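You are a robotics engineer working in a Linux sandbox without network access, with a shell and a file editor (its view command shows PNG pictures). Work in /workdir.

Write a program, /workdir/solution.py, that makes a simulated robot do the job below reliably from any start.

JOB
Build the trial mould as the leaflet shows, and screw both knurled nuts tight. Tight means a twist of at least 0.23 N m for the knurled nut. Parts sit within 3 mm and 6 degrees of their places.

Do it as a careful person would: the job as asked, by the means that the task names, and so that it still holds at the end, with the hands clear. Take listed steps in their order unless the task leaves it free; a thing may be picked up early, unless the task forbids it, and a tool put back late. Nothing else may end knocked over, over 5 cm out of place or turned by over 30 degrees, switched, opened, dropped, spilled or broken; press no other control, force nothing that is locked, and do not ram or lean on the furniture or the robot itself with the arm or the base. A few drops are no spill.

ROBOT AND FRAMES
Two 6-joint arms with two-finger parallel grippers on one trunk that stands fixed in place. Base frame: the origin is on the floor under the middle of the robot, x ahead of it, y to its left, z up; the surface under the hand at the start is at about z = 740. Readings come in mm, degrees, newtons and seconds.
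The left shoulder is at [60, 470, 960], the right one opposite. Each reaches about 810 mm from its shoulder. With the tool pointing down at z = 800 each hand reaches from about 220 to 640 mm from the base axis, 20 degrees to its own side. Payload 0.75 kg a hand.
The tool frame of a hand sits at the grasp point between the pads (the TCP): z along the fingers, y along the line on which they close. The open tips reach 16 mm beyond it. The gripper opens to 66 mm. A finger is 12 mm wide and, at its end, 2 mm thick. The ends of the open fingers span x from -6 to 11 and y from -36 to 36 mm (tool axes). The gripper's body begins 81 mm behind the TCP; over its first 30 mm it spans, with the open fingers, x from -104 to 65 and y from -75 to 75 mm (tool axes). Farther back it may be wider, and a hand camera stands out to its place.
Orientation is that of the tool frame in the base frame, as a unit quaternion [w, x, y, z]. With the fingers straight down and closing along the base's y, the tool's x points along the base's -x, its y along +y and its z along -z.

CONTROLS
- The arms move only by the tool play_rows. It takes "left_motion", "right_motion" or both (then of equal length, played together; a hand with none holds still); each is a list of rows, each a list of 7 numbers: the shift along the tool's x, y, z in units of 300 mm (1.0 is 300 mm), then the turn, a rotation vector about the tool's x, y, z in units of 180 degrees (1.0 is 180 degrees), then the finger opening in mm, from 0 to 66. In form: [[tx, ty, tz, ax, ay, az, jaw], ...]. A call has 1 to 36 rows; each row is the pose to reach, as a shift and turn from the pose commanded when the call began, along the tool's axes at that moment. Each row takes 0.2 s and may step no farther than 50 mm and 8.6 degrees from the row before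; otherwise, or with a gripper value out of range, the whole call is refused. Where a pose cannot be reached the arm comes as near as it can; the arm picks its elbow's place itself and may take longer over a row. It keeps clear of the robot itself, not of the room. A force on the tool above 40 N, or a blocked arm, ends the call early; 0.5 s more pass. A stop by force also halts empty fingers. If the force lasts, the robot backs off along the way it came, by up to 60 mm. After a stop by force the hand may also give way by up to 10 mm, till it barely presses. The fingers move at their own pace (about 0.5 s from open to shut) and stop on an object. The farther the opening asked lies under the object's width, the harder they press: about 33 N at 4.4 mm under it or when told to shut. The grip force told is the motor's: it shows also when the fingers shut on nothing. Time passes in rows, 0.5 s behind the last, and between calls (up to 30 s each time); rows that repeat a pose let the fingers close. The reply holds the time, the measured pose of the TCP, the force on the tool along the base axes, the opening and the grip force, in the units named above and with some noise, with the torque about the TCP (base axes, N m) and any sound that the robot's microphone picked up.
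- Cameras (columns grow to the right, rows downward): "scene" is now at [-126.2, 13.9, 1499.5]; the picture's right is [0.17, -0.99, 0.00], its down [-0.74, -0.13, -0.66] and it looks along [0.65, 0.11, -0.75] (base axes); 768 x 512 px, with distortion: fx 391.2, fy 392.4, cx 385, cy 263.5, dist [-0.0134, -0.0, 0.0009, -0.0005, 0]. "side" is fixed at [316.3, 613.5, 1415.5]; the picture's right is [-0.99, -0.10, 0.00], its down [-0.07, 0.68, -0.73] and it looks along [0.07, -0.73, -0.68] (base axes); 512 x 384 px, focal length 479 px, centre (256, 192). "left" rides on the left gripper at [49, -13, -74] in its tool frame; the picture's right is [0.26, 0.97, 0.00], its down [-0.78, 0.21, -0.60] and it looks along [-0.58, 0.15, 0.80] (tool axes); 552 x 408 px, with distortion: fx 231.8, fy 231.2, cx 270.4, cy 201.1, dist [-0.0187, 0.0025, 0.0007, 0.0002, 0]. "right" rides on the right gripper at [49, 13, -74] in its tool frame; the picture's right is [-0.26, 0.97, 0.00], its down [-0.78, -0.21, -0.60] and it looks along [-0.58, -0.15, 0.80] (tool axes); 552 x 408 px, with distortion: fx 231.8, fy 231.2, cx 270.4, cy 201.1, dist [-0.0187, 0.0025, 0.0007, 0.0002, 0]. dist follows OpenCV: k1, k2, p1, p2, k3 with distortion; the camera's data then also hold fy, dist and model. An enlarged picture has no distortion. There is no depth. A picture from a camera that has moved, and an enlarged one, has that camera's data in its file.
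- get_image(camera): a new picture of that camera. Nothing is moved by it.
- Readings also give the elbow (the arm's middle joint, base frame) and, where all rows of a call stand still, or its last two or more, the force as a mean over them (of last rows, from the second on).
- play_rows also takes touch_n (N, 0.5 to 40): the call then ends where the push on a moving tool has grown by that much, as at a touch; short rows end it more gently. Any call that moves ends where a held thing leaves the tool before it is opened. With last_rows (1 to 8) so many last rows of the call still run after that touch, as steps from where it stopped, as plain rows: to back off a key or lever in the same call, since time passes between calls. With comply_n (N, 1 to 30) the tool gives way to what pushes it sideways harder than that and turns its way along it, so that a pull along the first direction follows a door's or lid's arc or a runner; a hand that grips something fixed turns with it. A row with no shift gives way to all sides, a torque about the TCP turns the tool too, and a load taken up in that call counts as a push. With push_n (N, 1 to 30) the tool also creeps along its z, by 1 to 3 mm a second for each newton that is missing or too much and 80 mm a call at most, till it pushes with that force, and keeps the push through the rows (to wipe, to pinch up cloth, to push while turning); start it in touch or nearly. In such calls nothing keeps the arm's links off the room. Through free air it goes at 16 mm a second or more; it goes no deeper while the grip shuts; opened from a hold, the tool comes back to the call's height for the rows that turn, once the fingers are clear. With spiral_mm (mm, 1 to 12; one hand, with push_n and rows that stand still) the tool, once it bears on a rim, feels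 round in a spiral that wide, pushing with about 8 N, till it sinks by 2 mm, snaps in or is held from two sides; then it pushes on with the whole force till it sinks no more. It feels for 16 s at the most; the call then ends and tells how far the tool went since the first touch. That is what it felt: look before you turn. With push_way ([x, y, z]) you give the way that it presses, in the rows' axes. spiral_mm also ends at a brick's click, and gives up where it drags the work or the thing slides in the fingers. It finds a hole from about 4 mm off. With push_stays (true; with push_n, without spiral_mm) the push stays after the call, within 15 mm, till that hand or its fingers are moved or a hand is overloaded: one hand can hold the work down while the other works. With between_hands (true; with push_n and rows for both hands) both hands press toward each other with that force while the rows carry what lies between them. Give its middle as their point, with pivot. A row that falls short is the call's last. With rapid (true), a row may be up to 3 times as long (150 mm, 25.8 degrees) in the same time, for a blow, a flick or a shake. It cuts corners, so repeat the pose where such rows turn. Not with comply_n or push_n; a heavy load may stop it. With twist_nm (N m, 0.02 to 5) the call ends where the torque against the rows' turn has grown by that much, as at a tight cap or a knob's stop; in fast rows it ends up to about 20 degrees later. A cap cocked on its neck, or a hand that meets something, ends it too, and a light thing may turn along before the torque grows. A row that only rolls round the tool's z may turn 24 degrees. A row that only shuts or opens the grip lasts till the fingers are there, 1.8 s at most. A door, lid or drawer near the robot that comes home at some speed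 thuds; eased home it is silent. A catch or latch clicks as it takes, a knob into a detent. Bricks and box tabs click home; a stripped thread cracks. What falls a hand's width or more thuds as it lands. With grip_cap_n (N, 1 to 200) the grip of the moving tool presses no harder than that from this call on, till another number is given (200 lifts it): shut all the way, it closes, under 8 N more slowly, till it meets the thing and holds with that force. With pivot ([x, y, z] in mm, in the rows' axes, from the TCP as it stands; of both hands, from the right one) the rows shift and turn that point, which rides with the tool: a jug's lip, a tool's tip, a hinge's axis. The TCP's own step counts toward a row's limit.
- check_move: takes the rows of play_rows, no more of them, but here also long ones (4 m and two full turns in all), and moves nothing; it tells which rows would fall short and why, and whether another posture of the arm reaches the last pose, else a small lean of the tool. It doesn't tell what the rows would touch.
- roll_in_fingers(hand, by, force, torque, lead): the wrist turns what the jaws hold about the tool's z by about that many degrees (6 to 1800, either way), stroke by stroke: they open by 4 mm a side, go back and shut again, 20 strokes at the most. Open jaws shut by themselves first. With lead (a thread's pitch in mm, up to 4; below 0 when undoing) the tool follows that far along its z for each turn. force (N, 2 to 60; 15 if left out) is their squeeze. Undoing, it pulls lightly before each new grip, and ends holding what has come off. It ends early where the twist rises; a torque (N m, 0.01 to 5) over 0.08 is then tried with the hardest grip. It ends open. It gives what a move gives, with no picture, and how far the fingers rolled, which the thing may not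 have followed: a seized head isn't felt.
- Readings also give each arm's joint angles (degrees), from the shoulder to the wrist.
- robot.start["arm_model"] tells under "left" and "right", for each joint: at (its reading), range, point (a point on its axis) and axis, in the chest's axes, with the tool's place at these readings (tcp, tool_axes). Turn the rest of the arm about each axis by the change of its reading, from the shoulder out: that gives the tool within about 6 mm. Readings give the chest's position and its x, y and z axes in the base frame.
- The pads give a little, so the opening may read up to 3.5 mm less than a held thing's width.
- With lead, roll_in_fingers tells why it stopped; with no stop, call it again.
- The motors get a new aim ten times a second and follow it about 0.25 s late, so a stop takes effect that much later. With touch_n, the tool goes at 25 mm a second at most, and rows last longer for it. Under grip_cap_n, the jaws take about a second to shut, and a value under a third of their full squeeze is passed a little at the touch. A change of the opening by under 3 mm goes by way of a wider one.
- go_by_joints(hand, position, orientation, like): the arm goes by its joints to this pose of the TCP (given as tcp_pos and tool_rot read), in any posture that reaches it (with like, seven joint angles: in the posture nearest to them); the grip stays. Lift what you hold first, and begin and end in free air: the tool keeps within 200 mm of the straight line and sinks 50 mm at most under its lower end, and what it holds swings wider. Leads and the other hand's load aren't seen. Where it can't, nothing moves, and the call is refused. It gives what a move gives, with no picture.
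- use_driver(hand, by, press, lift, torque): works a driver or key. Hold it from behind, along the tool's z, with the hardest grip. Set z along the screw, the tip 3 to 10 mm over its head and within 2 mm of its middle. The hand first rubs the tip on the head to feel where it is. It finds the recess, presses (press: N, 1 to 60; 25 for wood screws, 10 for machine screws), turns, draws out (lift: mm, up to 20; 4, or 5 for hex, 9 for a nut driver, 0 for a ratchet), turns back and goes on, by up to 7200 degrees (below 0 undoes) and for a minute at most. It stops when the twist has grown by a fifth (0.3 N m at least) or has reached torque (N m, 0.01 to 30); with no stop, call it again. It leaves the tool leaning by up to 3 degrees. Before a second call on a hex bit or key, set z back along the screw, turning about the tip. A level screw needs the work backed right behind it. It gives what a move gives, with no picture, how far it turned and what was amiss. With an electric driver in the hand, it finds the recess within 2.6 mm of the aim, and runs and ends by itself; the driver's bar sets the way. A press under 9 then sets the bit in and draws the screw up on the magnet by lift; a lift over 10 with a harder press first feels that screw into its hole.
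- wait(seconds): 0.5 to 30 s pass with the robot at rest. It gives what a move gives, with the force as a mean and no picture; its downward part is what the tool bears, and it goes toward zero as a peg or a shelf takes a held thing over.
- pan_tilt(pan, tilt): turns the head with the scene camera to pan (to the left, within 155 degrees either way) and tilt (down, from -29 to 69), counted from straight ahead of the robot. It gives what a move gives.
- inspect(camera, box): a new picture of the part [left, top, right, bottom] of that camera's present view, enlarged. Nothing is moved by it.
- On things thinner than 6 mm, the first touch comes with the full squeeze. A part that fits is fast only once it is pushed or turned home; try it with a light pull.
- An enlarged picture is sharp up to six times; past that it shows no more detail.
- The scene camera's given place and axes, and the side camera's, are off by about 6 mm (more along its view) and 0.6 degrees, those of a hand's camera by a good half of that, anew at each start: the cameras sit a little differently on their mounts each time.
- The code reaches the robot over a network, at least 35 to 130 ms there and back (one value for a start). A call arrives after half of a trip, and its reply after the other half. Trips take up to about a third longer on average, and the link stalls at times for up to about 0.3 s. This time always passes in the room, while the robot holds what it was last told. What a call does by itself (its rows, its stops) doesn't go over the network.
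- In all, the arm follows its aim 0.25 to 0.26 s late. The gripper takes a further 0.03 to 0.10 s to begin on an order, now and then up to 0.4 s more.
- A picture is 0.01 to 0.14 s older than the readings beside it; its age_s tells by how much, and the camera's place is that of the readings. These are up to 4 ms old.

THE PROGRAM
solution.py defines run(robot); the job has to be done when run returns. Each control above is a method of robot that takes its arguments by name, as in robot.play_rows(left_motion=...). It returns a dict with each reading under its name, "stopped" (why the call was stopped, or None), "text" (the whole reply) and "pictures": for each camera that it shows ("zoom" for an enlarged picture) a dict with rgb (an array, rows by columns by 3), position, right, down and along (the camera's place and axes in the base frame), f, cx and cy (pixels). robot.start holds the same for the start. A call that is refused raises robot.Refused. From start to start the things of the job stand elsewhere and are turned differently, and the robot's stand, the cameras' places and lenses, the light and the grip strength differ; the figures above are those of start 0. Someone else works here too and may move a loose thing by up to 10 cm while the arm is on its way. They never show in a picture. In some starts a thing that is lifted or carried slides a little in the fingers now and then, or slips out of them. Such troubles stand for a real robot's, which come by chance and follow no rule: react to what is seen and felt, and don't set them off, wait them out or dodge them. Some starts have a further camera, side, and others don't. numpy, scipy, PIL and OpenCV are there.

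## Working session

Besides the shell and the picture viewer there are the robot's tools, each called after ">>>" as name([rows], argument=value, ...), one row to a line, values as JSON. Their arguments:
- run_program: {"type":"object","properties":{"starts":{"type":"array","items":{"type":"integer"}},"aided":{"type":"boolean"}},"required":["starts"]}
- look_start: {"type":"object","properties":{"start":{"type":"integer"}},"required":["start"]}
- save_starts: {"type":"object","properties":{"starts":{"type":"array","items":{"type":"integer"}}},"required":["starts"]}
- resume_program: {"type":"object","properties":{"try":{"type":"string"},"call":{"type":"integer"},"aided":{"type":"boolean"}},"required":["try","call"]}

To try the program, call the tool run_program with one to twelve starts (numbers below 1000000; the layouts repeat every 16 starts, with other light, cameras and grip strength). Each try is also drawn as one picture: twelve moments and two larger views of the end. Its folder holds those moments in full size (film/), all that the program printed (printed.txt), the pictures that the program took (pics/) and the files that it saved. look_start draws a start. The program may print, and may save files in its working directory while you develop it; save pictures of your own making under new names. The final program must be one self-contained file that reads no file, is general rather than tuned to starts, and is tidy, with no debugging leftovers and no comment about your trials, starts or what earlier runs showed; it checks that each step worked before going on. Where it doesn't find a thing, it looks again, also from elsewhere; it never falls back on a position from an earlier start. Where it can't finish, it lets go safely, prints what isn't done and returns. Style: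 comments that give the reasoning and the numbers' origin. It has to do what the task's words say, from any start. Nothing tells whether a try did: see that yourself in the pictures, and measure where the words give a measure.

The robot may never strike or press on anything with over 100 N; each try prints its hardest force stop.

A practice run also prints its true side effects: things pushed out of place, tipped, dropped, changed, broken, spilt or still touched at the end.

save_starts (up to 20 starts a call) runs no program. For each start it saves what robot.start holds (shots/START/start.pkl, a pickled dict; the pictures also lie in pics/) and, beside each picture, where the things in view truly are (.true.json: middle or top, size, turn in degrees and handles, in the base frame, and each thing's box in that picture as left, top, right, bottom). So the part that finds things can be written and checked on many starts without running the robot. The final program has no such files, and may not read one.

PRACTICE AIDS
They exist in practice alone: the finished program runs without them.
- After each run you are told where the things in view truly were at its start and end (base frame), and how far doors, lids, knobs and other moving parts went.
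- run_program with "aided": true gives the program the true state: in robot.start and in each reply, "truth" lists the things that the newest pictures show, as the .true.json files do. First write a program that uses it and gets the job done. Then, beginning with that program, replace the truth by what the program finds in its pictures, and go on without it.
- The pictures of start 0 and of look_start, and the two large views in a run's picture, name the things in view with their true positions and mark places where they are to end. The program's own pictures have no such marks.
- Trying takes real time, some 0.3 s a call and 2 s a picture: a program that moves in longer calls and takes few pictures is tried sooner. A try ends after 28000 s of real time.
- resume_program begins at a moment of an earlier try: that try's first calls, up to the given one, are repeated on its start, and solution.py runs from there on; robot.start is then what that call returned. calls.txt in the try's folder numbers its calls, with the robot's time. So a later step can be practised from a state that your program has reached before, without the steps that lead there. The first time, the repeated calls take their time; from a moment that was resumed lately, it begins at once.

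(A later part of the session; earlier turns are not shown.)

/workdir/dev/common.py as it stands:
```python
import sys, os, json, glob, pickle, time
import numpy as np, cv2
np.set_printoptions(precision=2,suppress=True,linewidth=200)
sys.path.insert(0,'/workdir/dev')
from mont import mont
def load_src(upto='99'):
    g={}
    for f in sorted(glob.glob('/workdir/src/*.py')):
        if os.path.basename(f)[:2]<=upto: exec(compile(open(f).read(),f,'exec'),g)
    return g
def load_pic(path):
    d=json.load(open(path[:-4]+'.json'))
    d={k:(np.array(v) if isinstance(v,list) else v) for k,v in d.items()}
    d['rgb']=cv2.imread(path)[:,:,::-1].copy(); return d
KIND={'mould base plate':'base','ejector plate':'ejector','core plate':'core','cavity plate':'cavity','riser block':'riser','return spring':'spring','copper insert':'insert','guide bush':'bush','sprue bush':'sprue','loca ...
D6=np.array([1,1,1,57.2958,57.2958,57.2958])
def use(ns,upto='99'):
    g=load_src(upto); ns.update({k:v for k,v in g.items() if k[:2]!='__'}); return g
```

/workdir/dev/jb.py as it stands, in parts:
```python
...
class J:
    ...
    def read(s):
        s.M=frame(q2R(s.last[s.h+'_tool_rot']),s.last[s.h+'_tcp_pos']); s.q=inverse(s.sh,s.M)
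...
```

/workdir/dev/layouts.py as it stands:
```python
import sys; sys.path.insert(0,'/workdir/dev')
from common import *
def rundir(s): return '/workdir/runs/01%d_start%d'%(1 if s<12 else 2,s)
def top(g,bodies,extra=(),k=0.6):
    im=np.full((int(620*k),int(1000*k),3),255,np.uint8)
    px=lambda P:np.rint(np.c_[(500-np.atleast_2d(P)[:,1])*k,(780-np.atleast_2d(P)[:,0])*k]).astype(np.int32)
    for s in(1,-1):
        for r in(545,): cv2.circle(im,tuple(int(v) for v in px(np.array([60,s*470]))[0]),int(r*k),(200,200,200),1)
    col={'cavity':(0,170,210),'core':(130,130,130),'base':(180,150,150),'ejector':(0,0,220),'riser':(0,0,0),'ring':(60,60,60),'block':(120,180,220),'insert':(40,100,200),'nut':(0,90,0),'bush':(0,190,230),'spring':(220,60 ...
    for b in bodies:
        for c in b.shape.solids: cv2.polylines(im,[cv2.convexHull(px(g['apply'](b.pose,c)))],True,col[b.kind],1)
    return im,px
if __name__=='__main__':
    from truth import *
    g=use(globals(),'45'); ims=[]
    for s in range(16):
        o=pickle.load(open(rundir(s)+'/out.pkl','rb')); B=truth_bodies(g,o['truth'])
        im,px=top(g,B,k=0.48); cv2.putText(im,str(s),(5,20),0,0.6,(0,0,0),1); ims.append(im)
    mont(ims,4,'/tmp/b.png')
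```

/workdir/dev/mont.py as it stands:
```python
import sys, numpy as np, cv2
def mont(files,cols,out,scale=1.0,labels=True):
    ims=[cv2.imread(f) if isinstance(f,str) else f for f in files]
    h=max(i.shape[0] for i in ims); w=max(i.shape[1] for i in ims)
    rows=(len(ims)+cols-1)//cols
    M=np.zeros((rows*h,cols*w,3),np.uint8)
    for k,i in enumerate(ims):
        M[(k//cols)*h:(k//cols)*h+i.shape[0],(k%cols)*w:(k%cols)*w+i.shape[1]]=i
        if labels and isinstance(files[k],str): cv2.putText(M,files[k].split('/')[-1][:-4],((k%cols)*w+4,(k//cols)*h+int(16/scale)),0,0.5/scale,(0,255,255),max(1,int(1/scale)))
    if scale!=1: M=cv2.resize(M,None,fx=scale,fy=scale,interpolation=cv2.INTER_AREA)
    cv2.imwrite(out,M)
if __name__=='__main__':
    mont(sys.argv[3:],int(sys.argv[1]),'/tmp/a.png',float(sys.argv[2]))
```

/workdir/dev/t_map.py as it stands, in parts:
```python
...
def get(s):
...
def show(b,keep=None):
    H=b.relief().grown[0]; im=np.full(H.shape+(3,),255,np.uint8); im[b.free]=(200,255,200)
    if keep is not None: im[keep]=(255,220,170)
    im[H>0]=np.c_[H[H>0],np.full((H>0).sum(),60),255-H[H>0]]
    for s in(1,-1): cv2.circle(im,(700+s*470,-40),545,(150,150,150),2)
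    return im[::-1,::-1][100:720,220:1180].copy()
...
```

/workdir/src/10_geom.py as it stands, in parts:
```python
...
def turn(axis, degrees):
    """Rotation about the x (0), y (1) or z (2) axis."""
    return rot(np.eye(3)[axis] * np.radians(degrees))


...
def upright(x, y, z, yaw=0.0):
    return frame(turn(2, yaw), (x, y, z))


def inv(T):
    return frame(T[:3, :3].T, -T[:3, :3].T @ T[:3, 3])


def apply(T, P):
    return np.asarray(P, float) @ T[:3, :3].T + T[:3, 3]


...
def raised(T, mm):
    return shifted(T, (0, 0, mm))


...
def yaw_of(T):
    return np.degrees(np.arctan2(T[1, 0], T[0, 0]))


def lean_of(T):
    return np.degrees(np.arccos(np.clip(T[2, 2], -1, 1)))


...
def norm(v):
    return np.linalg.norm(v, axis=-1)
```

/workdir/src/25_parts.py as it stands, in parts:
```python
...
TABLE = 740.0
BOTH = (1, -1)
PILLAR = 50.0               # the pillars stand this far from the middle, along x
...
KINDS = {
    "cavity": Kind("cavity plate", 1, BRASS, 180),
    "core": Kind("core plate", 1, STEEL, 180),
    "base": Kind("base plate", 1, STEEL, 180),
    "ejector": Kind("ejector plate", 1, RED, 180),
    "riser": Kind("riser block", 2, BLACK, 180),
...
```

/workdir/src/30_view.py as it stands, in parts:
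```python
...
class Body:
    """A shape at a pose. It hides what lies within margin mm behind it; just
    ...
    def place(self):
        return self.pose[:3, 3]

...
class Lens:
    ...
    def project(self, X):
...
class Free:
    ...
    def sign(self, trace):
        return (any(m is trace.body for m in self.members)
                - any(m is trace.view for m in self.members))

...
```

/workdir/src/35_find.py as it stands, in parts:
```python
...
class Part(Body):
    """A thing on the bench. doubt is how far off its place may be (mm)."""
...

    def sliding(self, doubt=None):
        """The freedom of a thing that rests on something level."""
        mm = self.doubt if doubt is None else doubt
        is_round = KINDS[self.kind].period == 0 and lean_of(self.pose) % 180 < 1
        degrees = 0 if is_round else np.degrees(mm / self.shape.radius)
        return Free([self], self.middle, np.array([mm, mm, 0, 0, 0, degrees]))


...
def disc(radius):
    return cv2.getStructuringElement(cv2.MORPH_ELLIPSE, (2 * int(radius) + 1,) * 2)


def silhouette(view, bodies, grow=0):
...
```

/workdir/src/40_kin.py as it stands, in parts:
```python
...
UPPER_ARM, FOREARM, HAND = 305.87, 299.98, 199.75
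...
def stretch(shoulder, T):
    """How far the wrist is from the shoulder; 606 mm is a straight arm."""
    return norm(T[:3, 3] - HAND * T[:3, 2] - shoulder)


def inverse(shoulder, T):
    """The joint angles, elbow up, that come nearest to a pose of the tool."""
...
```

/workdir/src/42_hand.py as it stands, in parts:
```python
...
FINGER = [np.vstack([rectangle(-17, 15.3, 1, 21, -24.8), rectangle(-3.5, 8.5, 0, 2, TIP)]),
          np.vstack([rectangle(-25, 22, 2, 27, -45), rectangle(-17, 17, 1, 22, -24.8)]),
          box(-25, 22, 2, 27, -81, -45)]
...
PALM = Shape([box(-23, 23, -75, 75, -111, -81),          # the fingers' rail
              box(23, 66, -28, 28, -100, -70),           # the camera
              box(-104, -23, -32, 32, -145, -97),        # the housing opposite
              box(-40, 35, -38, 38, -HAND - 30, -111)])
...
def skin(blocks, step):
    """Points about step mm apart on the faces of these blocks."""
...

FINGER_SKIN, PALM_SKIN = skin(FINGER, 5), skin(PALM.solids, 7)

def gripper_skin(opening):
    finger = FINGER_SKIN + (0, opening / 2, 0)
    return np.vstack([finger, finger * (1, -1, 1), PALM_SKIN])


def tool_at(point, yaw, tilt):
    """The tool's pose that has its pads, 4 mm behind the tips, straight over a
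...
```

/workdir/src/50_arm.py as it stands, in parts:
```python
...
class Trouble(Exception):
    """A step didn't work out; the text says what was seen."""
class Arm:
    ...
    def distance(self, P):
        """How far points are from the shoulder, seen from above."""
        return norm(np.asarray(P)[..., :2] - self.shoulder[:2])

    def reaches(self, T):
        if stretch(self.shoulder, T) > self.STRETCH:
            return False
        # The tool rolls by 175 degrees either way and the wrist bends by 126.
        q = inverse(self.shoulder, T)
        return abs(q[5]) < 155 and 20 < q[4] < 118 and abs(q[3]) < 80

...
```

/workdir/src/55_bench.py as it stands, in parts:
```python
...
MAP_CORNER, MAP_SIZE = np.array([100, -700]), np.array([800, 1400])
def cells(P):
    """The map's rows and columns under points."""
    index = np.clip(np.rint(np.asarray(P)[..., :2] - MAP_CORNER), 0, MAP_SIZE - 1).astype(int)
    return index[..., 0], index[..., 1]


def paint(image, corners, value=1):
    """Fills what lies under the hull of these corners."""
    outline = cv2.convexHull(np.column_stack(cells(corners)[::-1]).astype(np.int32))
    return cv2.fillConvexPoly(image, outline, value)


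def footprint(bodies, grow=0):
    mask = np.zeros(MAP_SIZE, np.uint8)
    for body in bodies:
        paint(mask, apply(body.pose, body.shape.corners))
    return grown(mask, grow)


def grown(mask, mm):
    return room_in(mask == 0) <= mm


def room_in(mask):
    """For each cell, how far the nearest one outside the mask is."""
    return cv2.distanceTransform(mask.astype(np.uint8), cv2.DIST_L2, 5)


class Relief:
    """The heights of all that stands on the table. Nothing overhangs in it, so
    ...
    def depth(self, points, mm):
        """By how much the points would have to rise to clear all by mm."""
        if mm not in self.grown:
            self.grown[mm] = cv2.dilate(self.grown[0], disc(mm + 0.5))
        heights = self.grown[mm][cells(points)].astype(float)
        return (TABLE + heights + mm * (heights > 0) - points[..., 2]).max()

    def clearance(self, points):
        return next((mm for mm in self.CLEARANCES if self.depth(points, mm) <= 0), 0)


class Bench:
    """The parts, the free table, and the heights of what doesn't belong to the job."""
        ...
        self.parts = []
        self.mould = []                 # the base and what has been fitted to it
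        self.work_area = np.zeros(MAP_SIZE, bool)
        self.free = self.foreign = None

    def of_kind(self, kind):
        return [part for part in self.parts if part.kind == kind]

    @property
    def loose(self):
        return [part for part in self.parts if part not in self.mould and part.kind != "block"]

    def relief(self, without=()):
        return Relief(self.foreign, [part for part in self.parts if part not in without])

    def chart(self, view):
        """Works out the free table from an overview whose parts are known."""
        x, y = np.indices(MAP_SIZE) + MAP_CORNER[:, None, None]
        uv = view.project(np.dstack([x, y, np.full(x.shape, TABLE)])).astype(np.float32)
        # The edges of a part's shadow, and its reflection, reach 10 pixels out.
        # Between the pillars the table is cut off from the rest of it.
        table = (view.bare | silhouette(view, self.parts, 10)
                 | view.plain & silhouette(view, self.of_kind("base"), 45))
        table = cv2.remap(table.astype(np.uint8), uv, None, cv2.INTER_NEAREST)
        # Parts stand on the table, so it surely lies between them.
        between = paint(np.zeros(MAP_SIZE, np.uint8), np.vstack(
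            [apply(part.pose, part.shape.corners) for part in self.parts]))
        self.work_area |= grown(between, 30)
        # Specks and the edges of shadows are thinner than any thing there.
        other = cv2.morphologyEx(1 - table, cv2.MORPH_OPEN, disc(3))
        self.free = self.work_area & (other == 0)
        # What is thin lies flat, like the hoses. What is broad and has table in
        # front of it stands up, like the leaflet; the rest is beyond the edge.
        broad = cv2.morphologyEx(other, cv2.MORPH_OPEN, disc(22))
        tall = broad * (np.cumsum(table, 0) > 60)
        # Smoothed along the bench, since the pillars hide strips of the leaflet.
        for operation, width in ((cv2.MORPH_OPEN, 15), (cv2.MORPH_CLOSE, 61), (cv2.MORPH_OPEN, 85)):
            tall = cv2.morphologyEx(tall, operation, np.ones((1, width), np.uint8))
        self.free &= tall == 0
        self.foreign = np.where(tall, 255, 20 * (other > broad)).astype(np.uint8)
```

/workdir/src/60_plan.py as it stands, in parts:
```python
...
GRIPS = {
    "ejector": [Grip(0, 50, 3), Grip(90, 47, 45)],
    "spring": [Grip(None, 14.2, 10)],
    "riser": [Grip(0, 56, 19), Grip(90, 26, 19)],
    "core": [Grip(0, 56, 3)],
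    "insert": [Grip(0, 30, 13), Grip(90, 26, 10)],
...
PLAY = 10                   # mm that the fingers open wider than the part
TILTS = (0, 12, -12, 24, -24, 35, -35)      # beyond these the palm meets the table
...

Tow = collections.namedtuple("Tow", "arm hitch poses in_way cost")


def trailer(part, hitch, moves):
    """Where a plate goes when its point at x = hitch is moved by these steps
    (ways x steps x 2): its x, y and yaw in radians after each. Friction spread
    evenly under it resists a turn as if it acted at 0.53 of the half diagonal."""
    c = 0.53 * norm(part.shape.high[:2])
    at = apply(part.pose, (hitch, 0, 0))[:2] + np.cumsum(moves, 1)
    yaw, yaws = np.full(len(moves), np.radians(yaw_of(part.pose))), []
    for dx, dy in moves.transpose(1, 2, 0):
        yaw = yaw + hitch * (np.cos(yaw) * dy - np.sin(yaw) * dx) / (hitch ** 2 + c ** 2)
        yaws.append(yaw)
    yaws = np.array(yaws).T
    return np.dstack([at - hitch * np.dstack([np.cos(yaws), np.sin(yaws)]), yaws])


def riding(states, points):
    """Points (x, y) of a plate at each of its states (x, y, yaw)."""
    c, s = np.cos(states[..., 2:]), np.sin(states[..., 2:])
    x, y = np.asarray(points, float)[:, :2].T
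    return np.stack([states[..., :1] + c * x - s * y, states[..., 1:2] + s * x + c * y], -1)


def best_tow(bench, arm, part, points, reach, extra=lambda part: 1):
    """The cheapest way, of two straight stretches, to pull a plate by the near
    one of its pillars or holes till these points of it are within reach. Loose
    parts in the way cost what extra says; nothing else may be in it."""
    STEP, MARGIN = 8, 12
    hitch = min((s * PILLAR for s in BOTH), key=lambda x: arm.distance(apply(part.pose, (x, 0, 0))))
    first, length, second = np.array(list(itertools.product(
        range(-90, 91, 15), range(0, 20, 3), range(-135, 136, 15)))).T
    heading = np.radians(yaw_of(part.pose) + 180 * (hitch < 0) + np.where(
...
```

View /tmp/a.png

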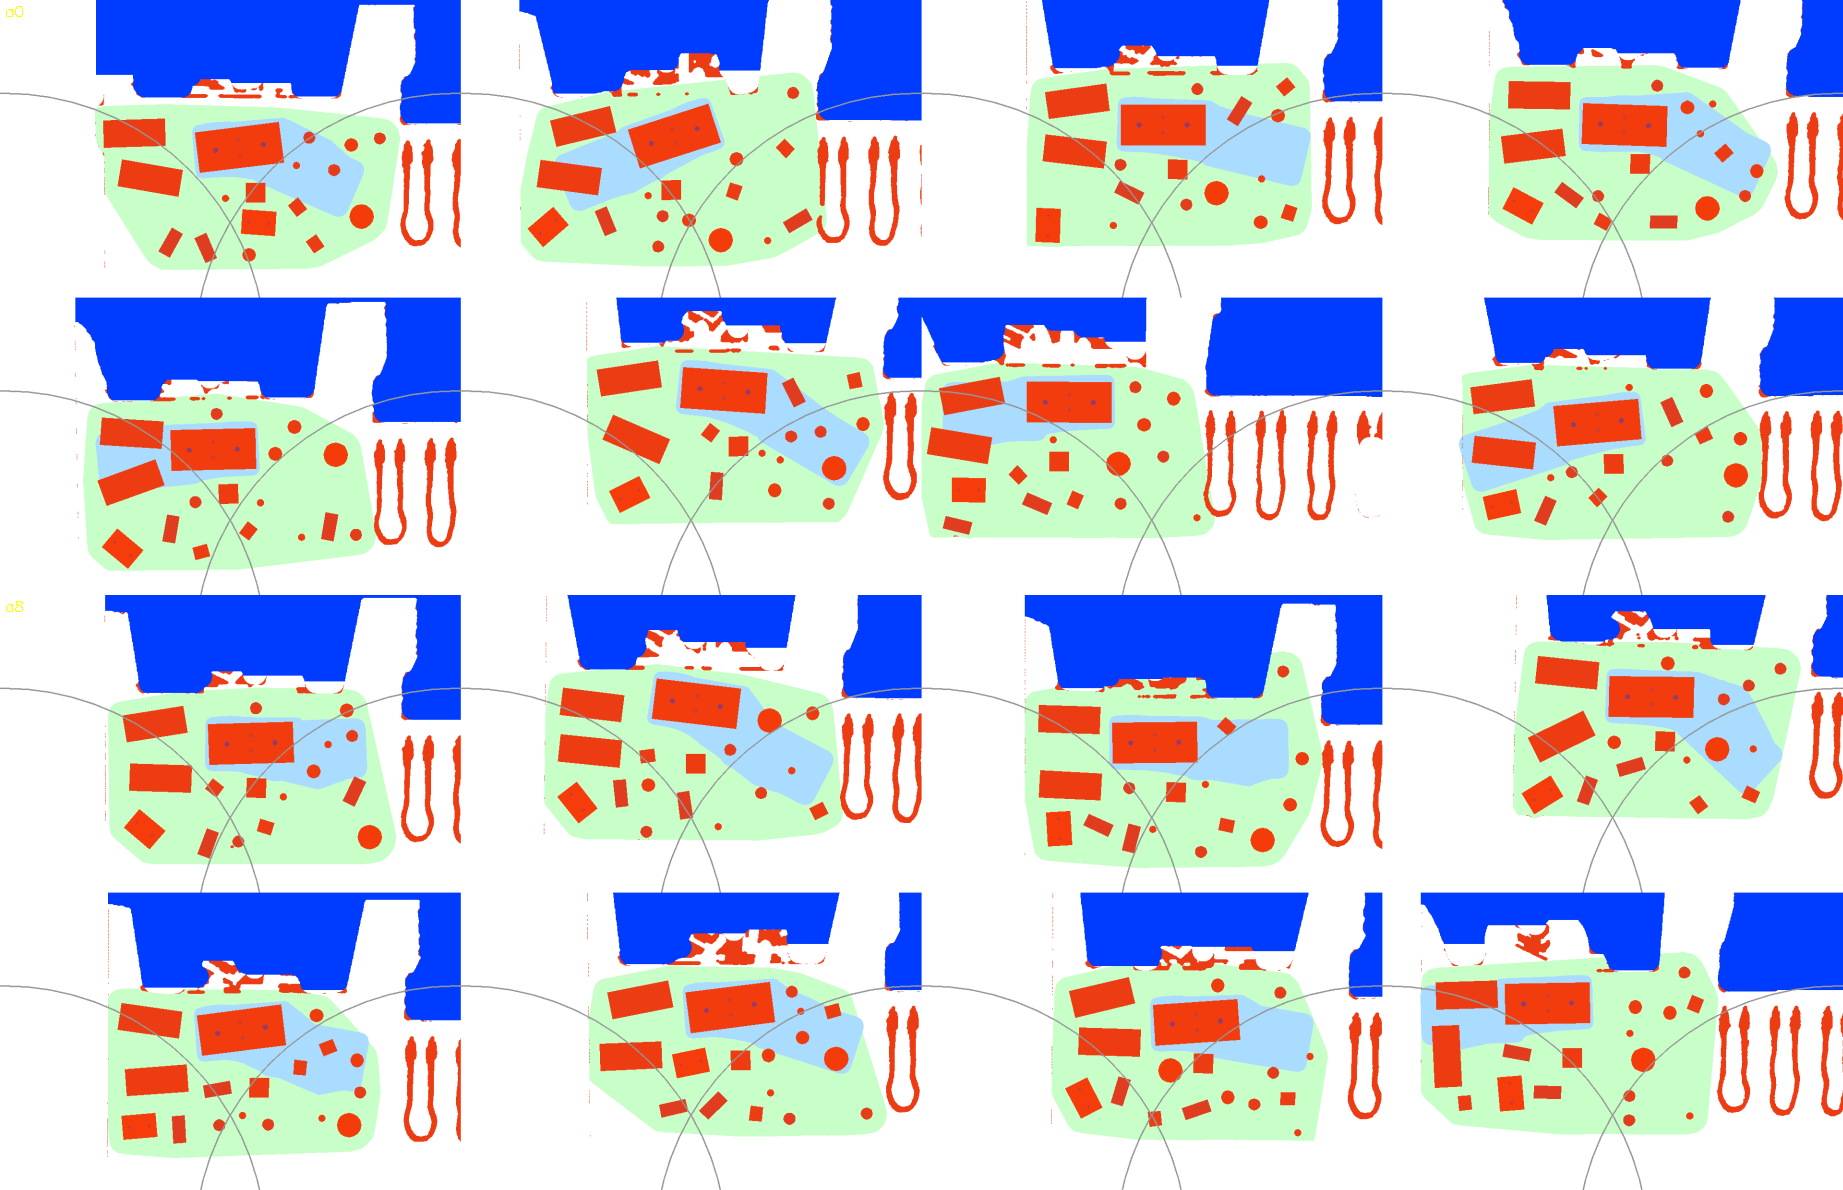

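```bash
cd /workdir; python - <<'E'
s=open('src/55_bench.py').read()
s=s[:s.index("    def chart(")]+'''    def chart(self, view):
        """Works out the free table from an overview whose parts are known."""
        x, y = np.indices(MAP_SIZE) + MAP_CORNER[:, None, None]
        uv = view.project(np.dstack([x, y, np.full(x.shape, TABLE)])).astype(np.float32)

        def on_map(mask):
            return cv2.remap(mask.astype(np.uint8), uv, None, cv2.INTER_NEAREST)

        # The edges of a part's shadow, and its reflection, reach 10 pixels out.
        table = on_map(view.bare | silhouette(view, self.parts, 10))
        # What is broad and has table in front of it stands up, like the leaflet;
        # what is broad and hasn't lies beyond the table's edge.
        broad = cv2.morphologyEx(1 - table, cv2.MORPH_OPEN, disc(22))
        tall = broad * (np.cumsum(table, 0) > 60)
        # The pillars hide strips of the leaflet, and cut off the table between them.
        for operation, width in ((cv2.MORPH_OPEN, 15), (cv2.MORPH_CLOSE, 61), (cv2.MORPH_OPEN, 85)):
            tall = cv2.morphologyEx(tall, operation, np.ones((1, width), np.uint8))
        table |= on_map(view.plain & silhouette(view, self.of_kind("base"), 45))
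        # Specks and the edges of shadows are thinner than the hoses, which lie flat.
        other = cv2.morphologyEx(1 - table, cv2.MORPH_OPEN, disc(3))
        self.foreign = np.where(tall, 255, 20 * (other > broad)).astype(np.uint8)
        # Parts stand on the table, so it surely lies between them.
        self.work_area |= grown(paint(np.zeros(MAP_SIZE, np.uint8), np.vstack(
            [apply(part.pose, part.shape.corners) for part in self.parts])), 30)
        self.free = self.work_area & (other == 0) & (tall == 0)
'''
s=s.replace('''    def relief(self, without=()):''','''    @property
    def fixed(self):
        return [part for part in self.parts if part not in self.loose]

    def relief(self, without=()):''')
open('src/55_bench.py','w').write(s)

s=open('src/42_hand.py').read()
s=s.replace("FINGER_SKIN, PALM_SKIN = skin(FINGER, 5), skin(PALM.solids, 7)","# The palm is taken as 4 mm larger, so that it keeps off the table too.\nFINGER_SKIN = skin(FINGER, 5)\nPALM_SKIN = skin([c + 4 * np.sign(c - c.mean(0)) for c in PALM.solids], 8)")
open('src/42_hand.py','w').write(s)

s=open('src/35_find.py').read()
s=s.replace('''    def sliding(self''','''    def distance(self, points):
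        """From the nearest of these points to the box or can that it fits in."""
        Q = np.abs(apply(inv(self.pose), points) - self.shape.middle)
        half = self.shape.high - self.shape.middle
        if KINDS[self.kind].period == 0:
            Q, half = np.c_[norm(Q[:, :2]), Q[:, 2]], half[1:]
        return norm(np.maximum(Q - half, 0)).min(initial=np.inf)

    def sliding(self''')
open('src/35_find.py','w').write(s)

s=open('src/60_plan.py').read()
a=s.index("TILTS = "); b=s.index("Tow = collections")
s=s[:a]+'''TILTS = (0, 12, -12, 24, -24, 35, -35, 44, -44)     # beyond these the palm meets the table
UPRIGHT_REACH = 548         # from the shoulder, with the tool upright over the pillars

# A way to do something, with the loose parts that have to go first. Costs are
# counted so that setting a small part aside is 2.
Hold = collections.namedtuple("Hold", "tool grip in_way cost")
Shift = collections.namedtuple("Shift", "arm hold pose in_way cost")
Tow = collections.namedtuple("Tow", "arm hitch poses in_way cost")


def bother(parts):
    """The cost of setting parts aside; there is little room for large ones."""
    return sum(max(2, part.shape.radius / 14) for part in parts)


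def marks(parts, mm):
    """A map with one bit for each part, set within mm of it."""
    return sum((footprint([part], mm).astype(np.int32) << k for k, part in enumerate(parts)),
               np.zeros(MAP_SIZE, np.int32))


def marked(parts, bits):
    return [part for k, part in enumerate(parts) if bits >> k & 1]


def strain(arm, T):
    """The cost of a nearly straight arm, a tilted tool and a rolled wrist."""
    return (max(0, stretch(arm.shoulder, T) - 545) / 25 + ((180 - lean_of(T)) / 30) ** 1.5
            + (inverse(arm.shoulder, T)[5] / 200) ** 2)


class Planner:
    """Finds ways to grip and move one part. Pinned parts have to stay."""

    def __init__(self, bench, part, pinned=()):
        self.bench, self.part = bench, part
        self.movable = [p for p in bench.loose if p is not part and p not in pinned]
        self.staying = [p for p in bench.parts if p is not part and p not in self.movable]
        self.relief = bench.relief(self.movable + [part])

    def hindrance(self, arm, T, points):
        """What it costs to have the gripper at T, and the loose parts in its way.
        From 5 mm of clearance on, the arm's scatter matters little."""
        if not (arm.reaches(T) and arm.reaches(raised(T, 40))):
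            return np.inf, []
        points = apply(T, points)
        cost = {8: 0, 5: 0.3, 3: 1.2, 1.5: 3, 0: np.inf}[self.relief.clearance(points)]
        low = points[points[:, 2] < TABLE + 70]
        gaps = {p: p.distance(low) for p in self.movable if norm(p.middle - T[:3, 3]) < 250}
        cost += sum(max(0, 8 - mm) / 6 for mm in gaps.values())
        return cost + strain(arm, T), [p for p, mm in gaps.items() if mm < 3.5]

    def hold(self, arm, grips, tilt=0):
        """The best way for an arm to grip the part at this tilt, or None."""
        best = Hold(None, None, [], np.inf)
        for grip in grips:
            points = gripper_skin(grip.width + PLAY)
            turns = range(0, 360, 15) if grip.across is None else (grip.across, grip.across + 180)
            for yaw in turns:
                T = tool_at(self.part.place + (0, 0, grip.height), yaw_of(self.part.pose) + yaw,
                            tilt)
                cost, in_way = self.hindrance(arm, T, points)
                cost += bother(in_way) + 0.4 * grips.index(grip)
                if cost < best.cost:
                    best = Hold(T, grip, in_way, cost)
        return best if best.grip else None

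    def places(self, keep_out, wish):
        """Places on the table as rows of cost, x, y, yaw and the marks of the
        parts in the way. Room around counts, and so does the wish for x and y."""
        shape, period = self.part.shape, KINDS[self.part.kind].period
        allowed = self.bench.free & ~footprint(self.staying) & ~keep_out
        least, room = room_in(allowed), room_in(allowed & ~footprint(self.movable))
        others = marks(self.movable, 9)
        xy = np.argwhere(least[::10, ::10] > shape.high[:2].min() + 6) * 10 + MAP_CORNER
        under = shape.points[::24] * (1, 1, 0)
        found = []
        for yaw in np.arange(0, max(period, 1), 15):
            at = cells(xy[:, None] + (np.vstack([under, under / 3]) @ turn(2, yaw).T)[:, :2])
            met = np.bitwise_or.reduce(others[at], 1)
            cost = ((28 - np.minimum(room[at].min(1), 28)) / 10 + wish(xy)
                    + norm(xy - self.part.place[:2]) / 400
                    + sum(bother([p]) * (met >> k & 1) for k, p in enumerate(self.movable)))
            found.append(np.c_[cost, xy, np.full(len(xy), yaw), met][least[at].min(1) > 6])
        return np.vstack(found)

    def shift(self, arms, keep_out, wish):
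        """The best way to set the part down elsewhere, or None. It keeps its tilt
        to the fingers, so the hold has to suit both places."""
        best = Shift(None, None, None, [], np.inf)
        turns = np.arange(0, 360, KINDS[self.part.kind].period or 30)
        places = self.places(keep_out, wish)
        costs, x, y, yaw, met = np.repeat(places, len(turns), 0).T
        yaw = yaw + np.tile(turns, len(places))
        for tilt, arm in itertools.product(TILTS, arms):
            hold = self.hold(arm, GRIPS[self.part.kind], tilt)
            if hold is None:
                continue
            tool, points = inv(self.part.pose) @ hold.tool, gripper_skin(hold.grip.width + PLAY)
            wrist = apply(tool, (0, 0, -HAND))
            reach = np.hypot(arm.distance(riding(np.c_[x, y, np.radians(yaw)], [wrist])[:, 0]),
                             TABLE + wrist[2] - arm.shoulder[2])
            bound = costs + hold.cost + np.maximum(0, reach - 545) / 25
            for i in [i for i in np.argsort(bound) if reach[i] < arm.STRETCH][:100]:
                if bound[i] + (abs(tilt) / 30) ** 1.5 > best.cost - 0.1:
                    break
                pose = upright(x[i], y[i], TABLE, yaw[i])
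                cost, near = self.hindrance(arm, pose @ tool, points)
                in_way = hold.in_way + marked(self.movable, int(met[i]))
                near = [p for p in near if p not in in_way]
                cost += costs[i] + hold.cost + bother(near)
                if cost < best.cost:
                    best = Shift(arm, hold, pose, in_way + near, cost)
        return best if best.arm else None

    def tow(self, arm, points, reach):
        """The cheapest way, of two straight stretches, to pull a plate by the near
        one of its pillars or holes till these points of it are within reach."""
        part, step, steps, margin = self.part, 8, np.arange(40), 12
        hitch = min((s * PILLAR for s in BOTH),
                    key=lambda x: arm.distance(apply(part.pose, (x, 0, 0))))
        first, length, second = np.array(list(itertools.product(
            range(-90, 91, 15), range(0, 20, 3), range(-135, 136, 15)))).T[..., None]
        heading = np.radians(yaw_of(part.pose) + 180 * (hitch < 0)
                             + np.where(steps < length, first, second))
        states = trailer(part, hitch, step * np.dstack([np.cos(heading), np.sin(heading)]))
        there = arm.distance(riding(states, points)).max(-1) <= reach
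        last = there.argmax(1)
        # Pushed rather than pulled, a plate would swing round unforeseeably.
        pushed = np.cos(heading - states[..., 2]) * np.sign(hitch) < -0.1
        pushed &= steps <= last[:, None]
        # Where the plate stands now there is room, however close its neighbours are.
        elsewhere = ~footprint([part], 5)
        staying = [p for p in self.staying if not {p, part} <= set(self.bench.mould)]
        barred = grown(~self.bench.free | footprint(staying), margin) & elsewhere
        others = marks(self.movable, margin + 3) * elsewhere
        outline = part.shape.points[part.shape.points[:, 2] == 0][::20]
        best = Tow(None, hitch, [], [], np.inf)
        for i in np.flatnonzero(there.any(1) & ~pushed.any(1)):
            way = states[i, :last[i] + 1]
            at = cells(riding(way, outline))
            in_way = marked(self.movable, np.bitwise_or.reduce(others[at], None))
            cost = (bother(in_way) + len(way) * step / 50
                    + abs(np.degrees(way[-1, 2]) - yaw_of(part.pose)) / 30)
            if cost < best.cost and not barred[at].any():
                best = Tow(arm, hitch, [upright(x, y, TABLE, np.degrees(yaw)) for x, y, yaw in way],
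                           in_way, cost)
        return best if best.arm else None


'''+s[s.index("def trailer("):s.index("def best_tow(")].rstrip()+'\n'
open('src/60_plan.py','w').write(s)
E
cat > src/80_job.py <<'E'


# --------------------------------------------------------------------------
# The job
# --------------------------------------------------------------------------

class Job(Hands):
    """Decides what goes where, and in which order.

    The base stands where neither arm can hold its tool upright, which fitting
    and screwing need. So one arm, the builder, first pulls the base towards
    itself, and parts beyond its reach are brought to it as they are needed.
    """

    builder = None

    def set_aside(self, part, keep_out, far_cost=1.5, pinned=()):
        """Sets a part down outside keep_out, or else moves one thing that
        hinders that. far_cost is for a place beyond the builder's reach."""
        def wish(xy):
            beyond = [arm.distance(xy) > UPRIGHT_REACH + 5 for arm in [self.builder] + self.arms]
            return far_cost * beyond[0] + 2 * (beyond[1] & beyond[2])

        keep_out = keep_out | footprint(self.bench.mould, 10)
        planner = Planner(self.bench, part, pinned)
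        shift = planner.shift(self.arms, keep_out, wish)
        if shift is None and part.kind in ("core", "cavity"):
            # Too far to be gripped: pulled till a tilt of 24 degrees will do.
            arm = min(self.arms, key=lambda arm: arm.distance(part.place))
            tow = planner.tow(arm, [(0, 0)], min(UPRIGHT_REACH + 35, arm.distance(part.place) - 20))
            if tow:
                return self.tow_or_make_way(part, tow, pinned)
        if shift is None or len(pinned) > 2:
            raise Trouble(f"there is no way to move the {part.name}")
        if shift.in_way:
            keep_out = keep_out | footprint([part, Body(part.shape, shift.pose)], 16)
            return self.set_aside(shift.in_way[0], keep_out, pinned=(*pinned, part))
        return self.carry(part, shift)

    def tow_or_make_way(self, part, tow, pinned=()):
        if not tow.in_way:
            return self.tow(part, tow)
        way = footprint([Body(part.shape, pose) for pose in [part.pose] + tow.poses], 12)
        return self.set_aside(max(tow.in_way, key=lambda p: p.shape.radius), way,
                              pinned=(*pinned, part))

    def base_in_reach(self):
        """Whether the builder reaches both pillars; if not, takes a step to that end."""
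        base = self.bench.mould[0]
        pillars = [(s * PILLAR, 0, 0) for s in BOTH]
        if self.builder and self.builder.distance(apply(base.pose, pillars)).max() < UPRIGHT_REACH + 8:
            return True
        planner = Planner(self.bench, base)
        tows = [planner.tow(arm, pillars, UPRIGHT_REACH - 6)
                for arm in ([self.builder] if self.builder else self.arms)]
        if not any(tows):
            raise Trouble("there is no way to pull the base within reach")
        tow = min(filter(None, tows), key=lambda tow: tow.cost + sum(
            tow.arm.distance(p.place) > UPRIGHT_REACH for p in self.bench.loose))
        self.builder = tow.arm
        self.tow_or_make_way(base, tow)
        return False

    def fitting_hold(self, part):
        """The builder's hold for fitting a part; if it has none, takes a step to that end."""
        hold = Planner(self.bench, part).hold(self.builder, GRIPS[part.kind][:1])
        if hold is None or hold.cost - bother(hold.in_way) > 2.9:
            self.set_aside(part, footprint([]), far_cost=12)
        elif hold.in_way:
            self.set_aside(hold.in_way[0], footprint([part], 20), pinned=(part,))
        else:
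            return hold
        return None
E
cat > dev/t_plan.py <<'E'
import sys; sys.path.insert(0,'/workdir/dev')
from common import *
import t_map
g=load_src('60'); exec('class Hands: pass\n'+open('/workdir/src/80_job.py').read(),g); globals().update({k:v for k,v in g.items() if k[:2]!='__'})
class FA(Arm):
    def __init__(s,side): s.shoulder=np.array([60,470.*side,960]); s.hand='LR'[side<0]; s.side=side
ORDER='ejector spring spring riser riser core insert insert cavity bush bush sprue ring nut nut'.split()
ims=[]
class F(Job):
    def __init__(s,b): s.bench=b; s.arms=[FA(1),FA(-1)]; s.log=[]; s.n=0
    def carry(s,p,sh): s.n+=1; s.log.append('%s%s(%d,%.0f)'%(sh.arm.hand,p.kind[:4],round(180-lean_of(sh.hold.tool)),sh.cost)); p.pose=sh.pose
    def tow(s,p,t):
        s.log.append('TOW%s%s%d'%(t.arm.hand,p.kind[:3],8*len(t.poses)))
        if p.kind=='base': ims.append(t_map.show(s.bench,footprint([Body(p.shape,T) for T in t.poses])))
        p.pose=t.poses[-1]
for s in map(int,sys.argv[1:]):
    b0,v=t_map.get(s); b=Bench(); b.__dict__.update(b0.__dict__); b.parts=[Part(p.kind,p.pose) for p in b.parts]; b.mould=b.of_kind('base'); t0=time.time(); J=F(b)
    try:
        for i in range(15):
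            if J.base_in_reach(): break
        else: raise Trouble('loop base')
        for k in ORDER:
            p=min([q for q in b.loose if q.kind==k],key=lambda q:J.builder.distance(q.place))
            for i in range(8):
                if J.fitting_hold(p): break
            else: J.log.append('??'+k)
            b.parts.remove(p)
    except Trouble as e: J.log.append('!! '+str(e))
    print(s,'%.0fs'%(time.time()-t0),J.n,' '.join(J.log))
mont(ims,4,'/tmp/a%s.png'%sys.argv[1],0.48)
E
(python dev/t_plan.py 0 1 2 3 4 5 6 7 >/tmp/o1 2>&1 & python dev/t_plan.py 8 9 10 11 12 13 14 15 >/tmp/o2 2>&1; wait); cat /tmp/o1 /tmp/o2; python dev/mont.py 1 1 /tmp/a0.png /tmp/a8.png
```

```text
0 9s 15 Rspru(0,1) Rbush(0,1) Rspri(0,0) TOWRbas160 Lspri(12,1) Lrise(0,0) Lcore(0,1) Lcavi(24,3) Rbush(12,1) Rbush(12,1) Rbush(12,1) Rbush(12,1) Rbush(12,1) Rbush(12,1) Rbush(12,1) Rbush(12,1) ??bush
1 9s 17 Lbush(0,0) Lcore(0,3) TOWLbas152 Rspri(0,3) Rrise(35,4) Rinse(0,1) Rinse(0,1) Lcavi(44,6) Lcavi(44,5) Lcavi(44,5) Lcavi(44,5) Lcavi(44,5) Lcavi(44,5) Lcavi(44,5) Lcavi(44,5) ??cavity Rbush(44,5) Rring(0,1) Rnut(0,1)
2 4s 6 Rrise(12,2) Rspri(0,0) TOWRbas192 Lejec(0,2) Lspri(0,0) Lrise(0,0) Lcore(0,2) !! there is no way to move the copper insert
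3 13s 16 Rinse(0,0) Rbush(0,1) Rnut(0,1) Rnut(24,3) Rspri(12,2) Rspri(0,1) TOWRbas208 Rnut(0,2) Rbush(0,2) Lejec(12,3) Lrise(12,1) Linse(0,2) Lcore(0,3) Linse(0,1) TOWLcav72 Lcavi(12,3) Lbush(0,1) Rspru(44,6)
4 8s 11 Rring(0,1) Rnut(12,1) TOWRbas192 Linse(0,2) Lejec(0,2) Lrise(0,0) Rinse(0,0) Lcore(0,2) TOWLcav40 Lcavi(12,2) Lbush(0,0) Lspru(35,4) Rnut(35,5)
5 7s 8 Rrise(24,3) Rring(0,1) Rspru(0,1) Rbush(0,1) TOWRbas216 Rrise(0,2) Lejec(12,1) Rrise(0,0) Lcore(24,3) !! there is no way to move the copper insert
6 5s 10 Lcore(12,5) Lspri(0,0) TOWLbas128 Rspri(12,2) Lcore(12,2) Linse(0,1) TOWLcav40 Lcavi(12,1) Lbush(44,5) Rspru(12,1) Lnut(24,3) Rnut(35,4)
7 6s 11 Lcore(24,4) TOWLbas176 Rspri(44,6) Rrise(24,3) Lcore(24,3) Rinse(0,1) Lcavi(24,2) Rbush(0,1) Rspru(0,1) Rring(0,1) Rnut(24,3) Rnut(0,1)
8 7s 8 Rbush(0,0) Rnut(0,0) Rspri(0,0) TOWRbas144 Lejec(12,4) Rinse(12,2) Rspru(0,0) Lcore(0,3) Lcavi(35,4) !! there is no way to move the guide bush
9 9s 12 Rring(12,1) Rbush(12,1) Rspri(0,0) TOWRbas224 Rrise(12,2) Lejec(0,2) Lrise(0,0) Rring(0,1) Lcore(12,1) Linse(0,1) Lcavi(44,5) Lspru(0,0) Lnut(0,0)
10 4s 5 Rinse(24,2) TOWRbas176 Lejec(0,3) Lrise(0,0) Lcore(0,1) Lcavi(35,5) !! there is no way to move the guide bush
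11 8s 13 Rring(0,0) Rbush(12,1) Rspri(0,0) TOWRbas200 Lejec(12,4) Rrise(12,1) Lrise(12,2) Rring(0,0) Lcore(12,2) TOWLcav152 Lcavi(12,2) Rbush(24,2) Rspru(12,1) Rnut(24,2) Rnut(44,5)
12 7s 10 Rinse(0,1) Rinse(0,0) Rnut(0,1) TOWRbas168 Rspru(0,2) Lejec(0,2) Lrise(0,1) Lrise(0,0) Rnut(0,1) Lcore(0,1) Lcavi(44,6) !! there is no way to move the knurled nut
13 9s 11 Rring(0,0) Rinse(12,1) Rnut(0,1) Rnut(0,1) Rspri(0,1) TOWRbas184 Rrise(0,2) Rejec(24,2) Lrise(0,0) Lcore(12,2) Lcavi(35,4) Rbush(12,3)
14 3s 5 TOWRbas136 Rinse(0,1) Lejec(0,1) Lrise(0,0) Lcore(12,1) Lcavi(35,4) !! there is no way to move the guide bush
15 5s 11 Lcavi(44,6) Lcore(0,2) TOWLbas160 Lrise(0,0) Rspri(24,3) Rspri(0,2) Rinse(35,4) Rbush(12,1) Rbush(44,5) Rring(12,1) Rnut(35,3) Rnut(12,2)
```

```bash
cd /workdir; cat > /tmp/d.py <<'E'
import sys; sys.path.insert(0,'/workdir/dev')
from common import *
import t_map
g=use(globals(),'60')
class FA(Arm):
    def __init__(s,side): s.shoulder=np.array([60,470.*side,960]); s.hand='LR'[side<0]; s.side=side
ims=[]
for s,k in ((2,'insert'),(5,'insert'),(8,'bush'),(10,'bush'),(12,'nut'),(14,'bush')):
    b,v=t_map.get(s); p=max(b.of_kind(k),key=lambda p:p.place[0]); a=FA(-1)
    if s==12: p=min(b.of_kind(k),key=lambda p:p.place[1])
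    R=Relief(b.foreign,[]); im=t_map.show(b)
    print(s,k,p.place,a.distance(p.place))
    for tilt in (24,-24,35,-35,44,-44):
        o=[]
        for gr in GRIPS[k]:
          for yaw in (range(0,360,15) if gr.across is None else (gr.across,gr.across+180)):
            T=tool_at(p.place+(0,0,gr.height),yaw_of(p.pose)+yaw,tilt)
            if stretch(a.shoulder,T)<585: o.append('%d:%d/%d/%.0f'%(yaw,stretch(a.shoulder,T),inverse(a.shoulder,T)[5],R.depth(apply(T,gripper_skin(gr.width+10)),3)))
        print('  ',tilt,' '.join(o))
    ims.append(v.rgb[:,:,::-1])
mont(ims[:4],2,'/tmp/a.png',0.75)
E
python /tmp/d.py
```

```text
2 insert [ 618.44 -278.86  740.  ] 590.2424808107612
   24 180:508/143/169 90:564/-91/169
   -24 0:512/-35/167 270:565/87/170
   35 180:477/116/182 90:559/-81/172
   -35 0:480/-61/179 270:559/98/173
   44 180:456/74/194 90:557/-73/170
   -44 0:459/-102/191 270:557/106/172
5 insert [ 626.34 -340.96  740.  ] 580.8519808084693
   24 90:492/-177/-10
   -24 270:496/2/148
   35 90:458/-173/-10
   -35 270:462/6/-10
   44 90:434/-11/7
   -44 270:437/166/-10
8 bush [563.53 -53.71 740.  ] 653.3326948496302
   24 195:573/-144/135 210:566/-165/135 225:565/171/152 240:571/149/165 255:583/131/194
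   -24 15:577/34/105 30:570/14/108 45:569/-8/153 60:575/-29/179
   35 180:563/-111/-18 195:543/-128/-18 210:532/-155/-18 225:530/165/151 240:539/134/177 255:557/115/179 270:582/104/214
   -35 0:566/67/84 15:547/50/84 30:536/23/88 45:534/-13/148 60:543/-44/175 75:560/-63/188 90:584/-74/212
   44 165:581/-91/-18 180:548/-94/-18 195:523/-102/-18 210:508/-125/-18 225:506/142/-18 240:518/106/184 255:540/96/190 270:571/91/234
   -44 0:550/83/-18 15:526/75/-18 30:511/50/-18 45:510/-34/-18 60:520/-71/181 75:542/-82/186 90:573/-87/224 345:582/87/-18
10 bush [ 640.13 -273.9   740.  ] 612.3799984232977
   24 135:578/-99/230 150:557/-112/226 165:540/-128/223 180:529/-148/214 195:523/-173/209 210:525/160/186 225:534/137/183 240:548/119/183 255:568/105/183
   -24 0:533/30/214 15:528/6/208 30:530/-18/197 45:538/-41/190 60:552/-59/190 75:570/-73/190 315:580/79/225 330:560/66/225 345:544/50/221
   35 135:568/-88/232 150:539/-96/229 165:514/-108/227 180:497/-127/216 195:489/-166/197 210:492/143/206 225:504/116/211 240:526/101/211 255:553/92/211
   -35 0:500/50/215 15:493/12/201 30:495/-34/208 45:508/-62/208 60:528/-77/208 75:555/-87/208 315:569/90/227 330:541/82/227 345:517/70/227
   44 135:564/-79/234 150:527/-81/231 165:497/-84/229 180:475/-87/220 195:465/-92/190 210:469/89/229 225:485/85/234 240:511/82/234 255:545/80/234 270:583/78/234
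   -44 0:478/89/217 15:468/71/193 30:472/-85/224 45:487/-92/224 60:513/-95/224 75:546/-98/224 90:583/-100/224 315:564/100/229 330:529/97/229 345:499/94/227
12 nut [ 449.85 -264.67  740.  ] 440.61485969520834
   24 0:520/19/192 15:527/9/186 30:529/-1/192 45:526/-12/154 60:517/-22/-8 75:505/-32/-8 90:488/-42/-8 105:468/-51/-8 120:446/-60/-8 135:423/-70/-8 150:400/-79/-8 165:380/-90/-8 180:364/-105/-8 195:354/-132/-8 210:352/170/-8 225:357/122/-8 240:368/100/-8 255:386/87/-8 270:407/76/-8 285:429/67/-8 300:452/58/192 315:474/49/192 330:493/39/192 345:509/29/-8
   -24 0:368/72/-8 15:359/44/-8 30:356/-9/-8 45:361/-55/-8 60:372/-77/-8 75:388/-91/-8 90:408/-102/-8 105:430/-112/-8 120:451/-121/-8 135:472/-130/-8 150:490/-140/34 165:505/-149/-8 180:516/-160/-8 195:523/-170/-8 210:524/178/-8 225:521/167/-8 240:513/157/-8 255:501/146/-8 270:485/137/-8 285:466/127/-8 300:445/118/-8 315:423/109/-8 330:402/99/-8 345:383/87/-8
   35 0:554/19/220 15:562/9/220 30:565/-1/220 45:561/-12/203 60:550/-22/-8 75:533/-31/-8 90:511/-38/-8 105:484/-45/-8 120:454/-50/-8 135:422/-55/-8 150:390/-58/-8 165:361/-58/-8 180:337/-53/-8 195:322/-35/-8 210:318/7/-8 225:326/43/-8 240:343/55/-8 255:369/58/-8 270:399/57/-8 285:431/54/180 300:463/49/220 315:492/43/220 330:518/36/220 345:539/28/-8
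   -35 0:340/124/-8 15:326/141/-8 30:322/-171/-8 45:329/-133/-8 60:346/-122/-8 75:371/-120/-8 90:400/-121/-8 105:431/-125/82 120:462/-130/108 135:490/-136/108 150:515/-143/114 165:535/-151/-8 180:550/-160/101 195:558/-170/95 210:561/178/108 225:556/167/82 240:546/157/-8 255:530/148/-8 270:508/141/-8 285:482/134/-8 300:453/128/-8 315:422/124/-8 330:391/120/-8 345:363/120/-8
   44 0:579/20/244 60:574/-23/-8 75:555/-30/-8 90:529/-37/-8 105:498/-41/-8 120:462/-44/-8 135:424/-45/-8 150:386/-44/-8 165:350/-38/-8 180:320/-27/-8 195:301/-13/-8 210:296/2/9 225:306/17/9 240:328/31/9 255:360/40/9 270:397/45/9 285:436/45/214 300:473/44/244 315:508/40/244 330:538/35/244 345:562/28/-8
   -44 0:323/150/-8 15:304/165/-8 30:299/-177/-8 45:308/-160/-8 60:330/-146/-2 75:361/-138/-2 90:397/-134/-2 105:435/-133/131 120:472/-135/154 135:505/-139/148 150:535/-144/160 165:558/-151/-8 180:575/-159/148 225:583/166/131 240:571/157/-8 255:552/149/-8 270:526/142/-8 285:496/137/-8 300:461/134/-8 315:424/133/-8 330:386/134/-8 345:351/140/-8
14 bush [ 590.6  -267.96  740.  ] 567.7637377656104
   24 105:583/-70/165 120:560/-80/152 135:537/-91/-18 150:516/-104/-18 165:498/-120/-18 180:485/-141/-18 195:479/-168/-18 210:480/161/-18 225:488/136/-18 240:502/116/-18 255:520/101/183 270:542/89/183 285:565/78/183
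   -24 0:490/37/96 15:484/11/99 30:484/-17/102 45:492/-42/102 60:505/-62/102 75:523/-77/141 90:543/-90/150 105:565/-101/176 285:582/109/163 300:560/99/153 315:538/87/141 330:518/74/102 345:502/58/99
   35 120:562/-72/151 135:529/-79/-18 150:499/-86/-18 165:473/-95/-18 180:454/-110/-18 195:445/-148/-18 210:446/135/-18 225:458/106/-18 240:478/93/-18 255:505/84/211 270:536/77/211 285:569/71/211
   -35 0:458/67/-18 15:449/28/-18 30:450/-41/-18 45:461/-71/-18 60:481/-85/-18 75:507/-94/98 90:537/-101/144 105:568/-108/161 300:561/106/152 315:530/100/-18 330:501/92/-18 345:476/82/-18
   44 120:565/-67/-18 135:526/-69/-18 150:489/-71/-18 165:457/-70/-18 180:433/-65/-18 195:421/-35/-18 210:423/47/-18 225:438/67/-16 240:463/71/-1 255:497/70/234 270:535/69/234 285:573/67/234
   -44 0:436/111/-18 15:425/139/-18 30:426/-127/-18 45:440/-110/-18 60:465/-107/-18 75:498/-108/144 90:535/-110/139 105:573/-112/159 300:564/112/149 315:526/109/-18 330:490/108/-18 345:459/107/-18
```

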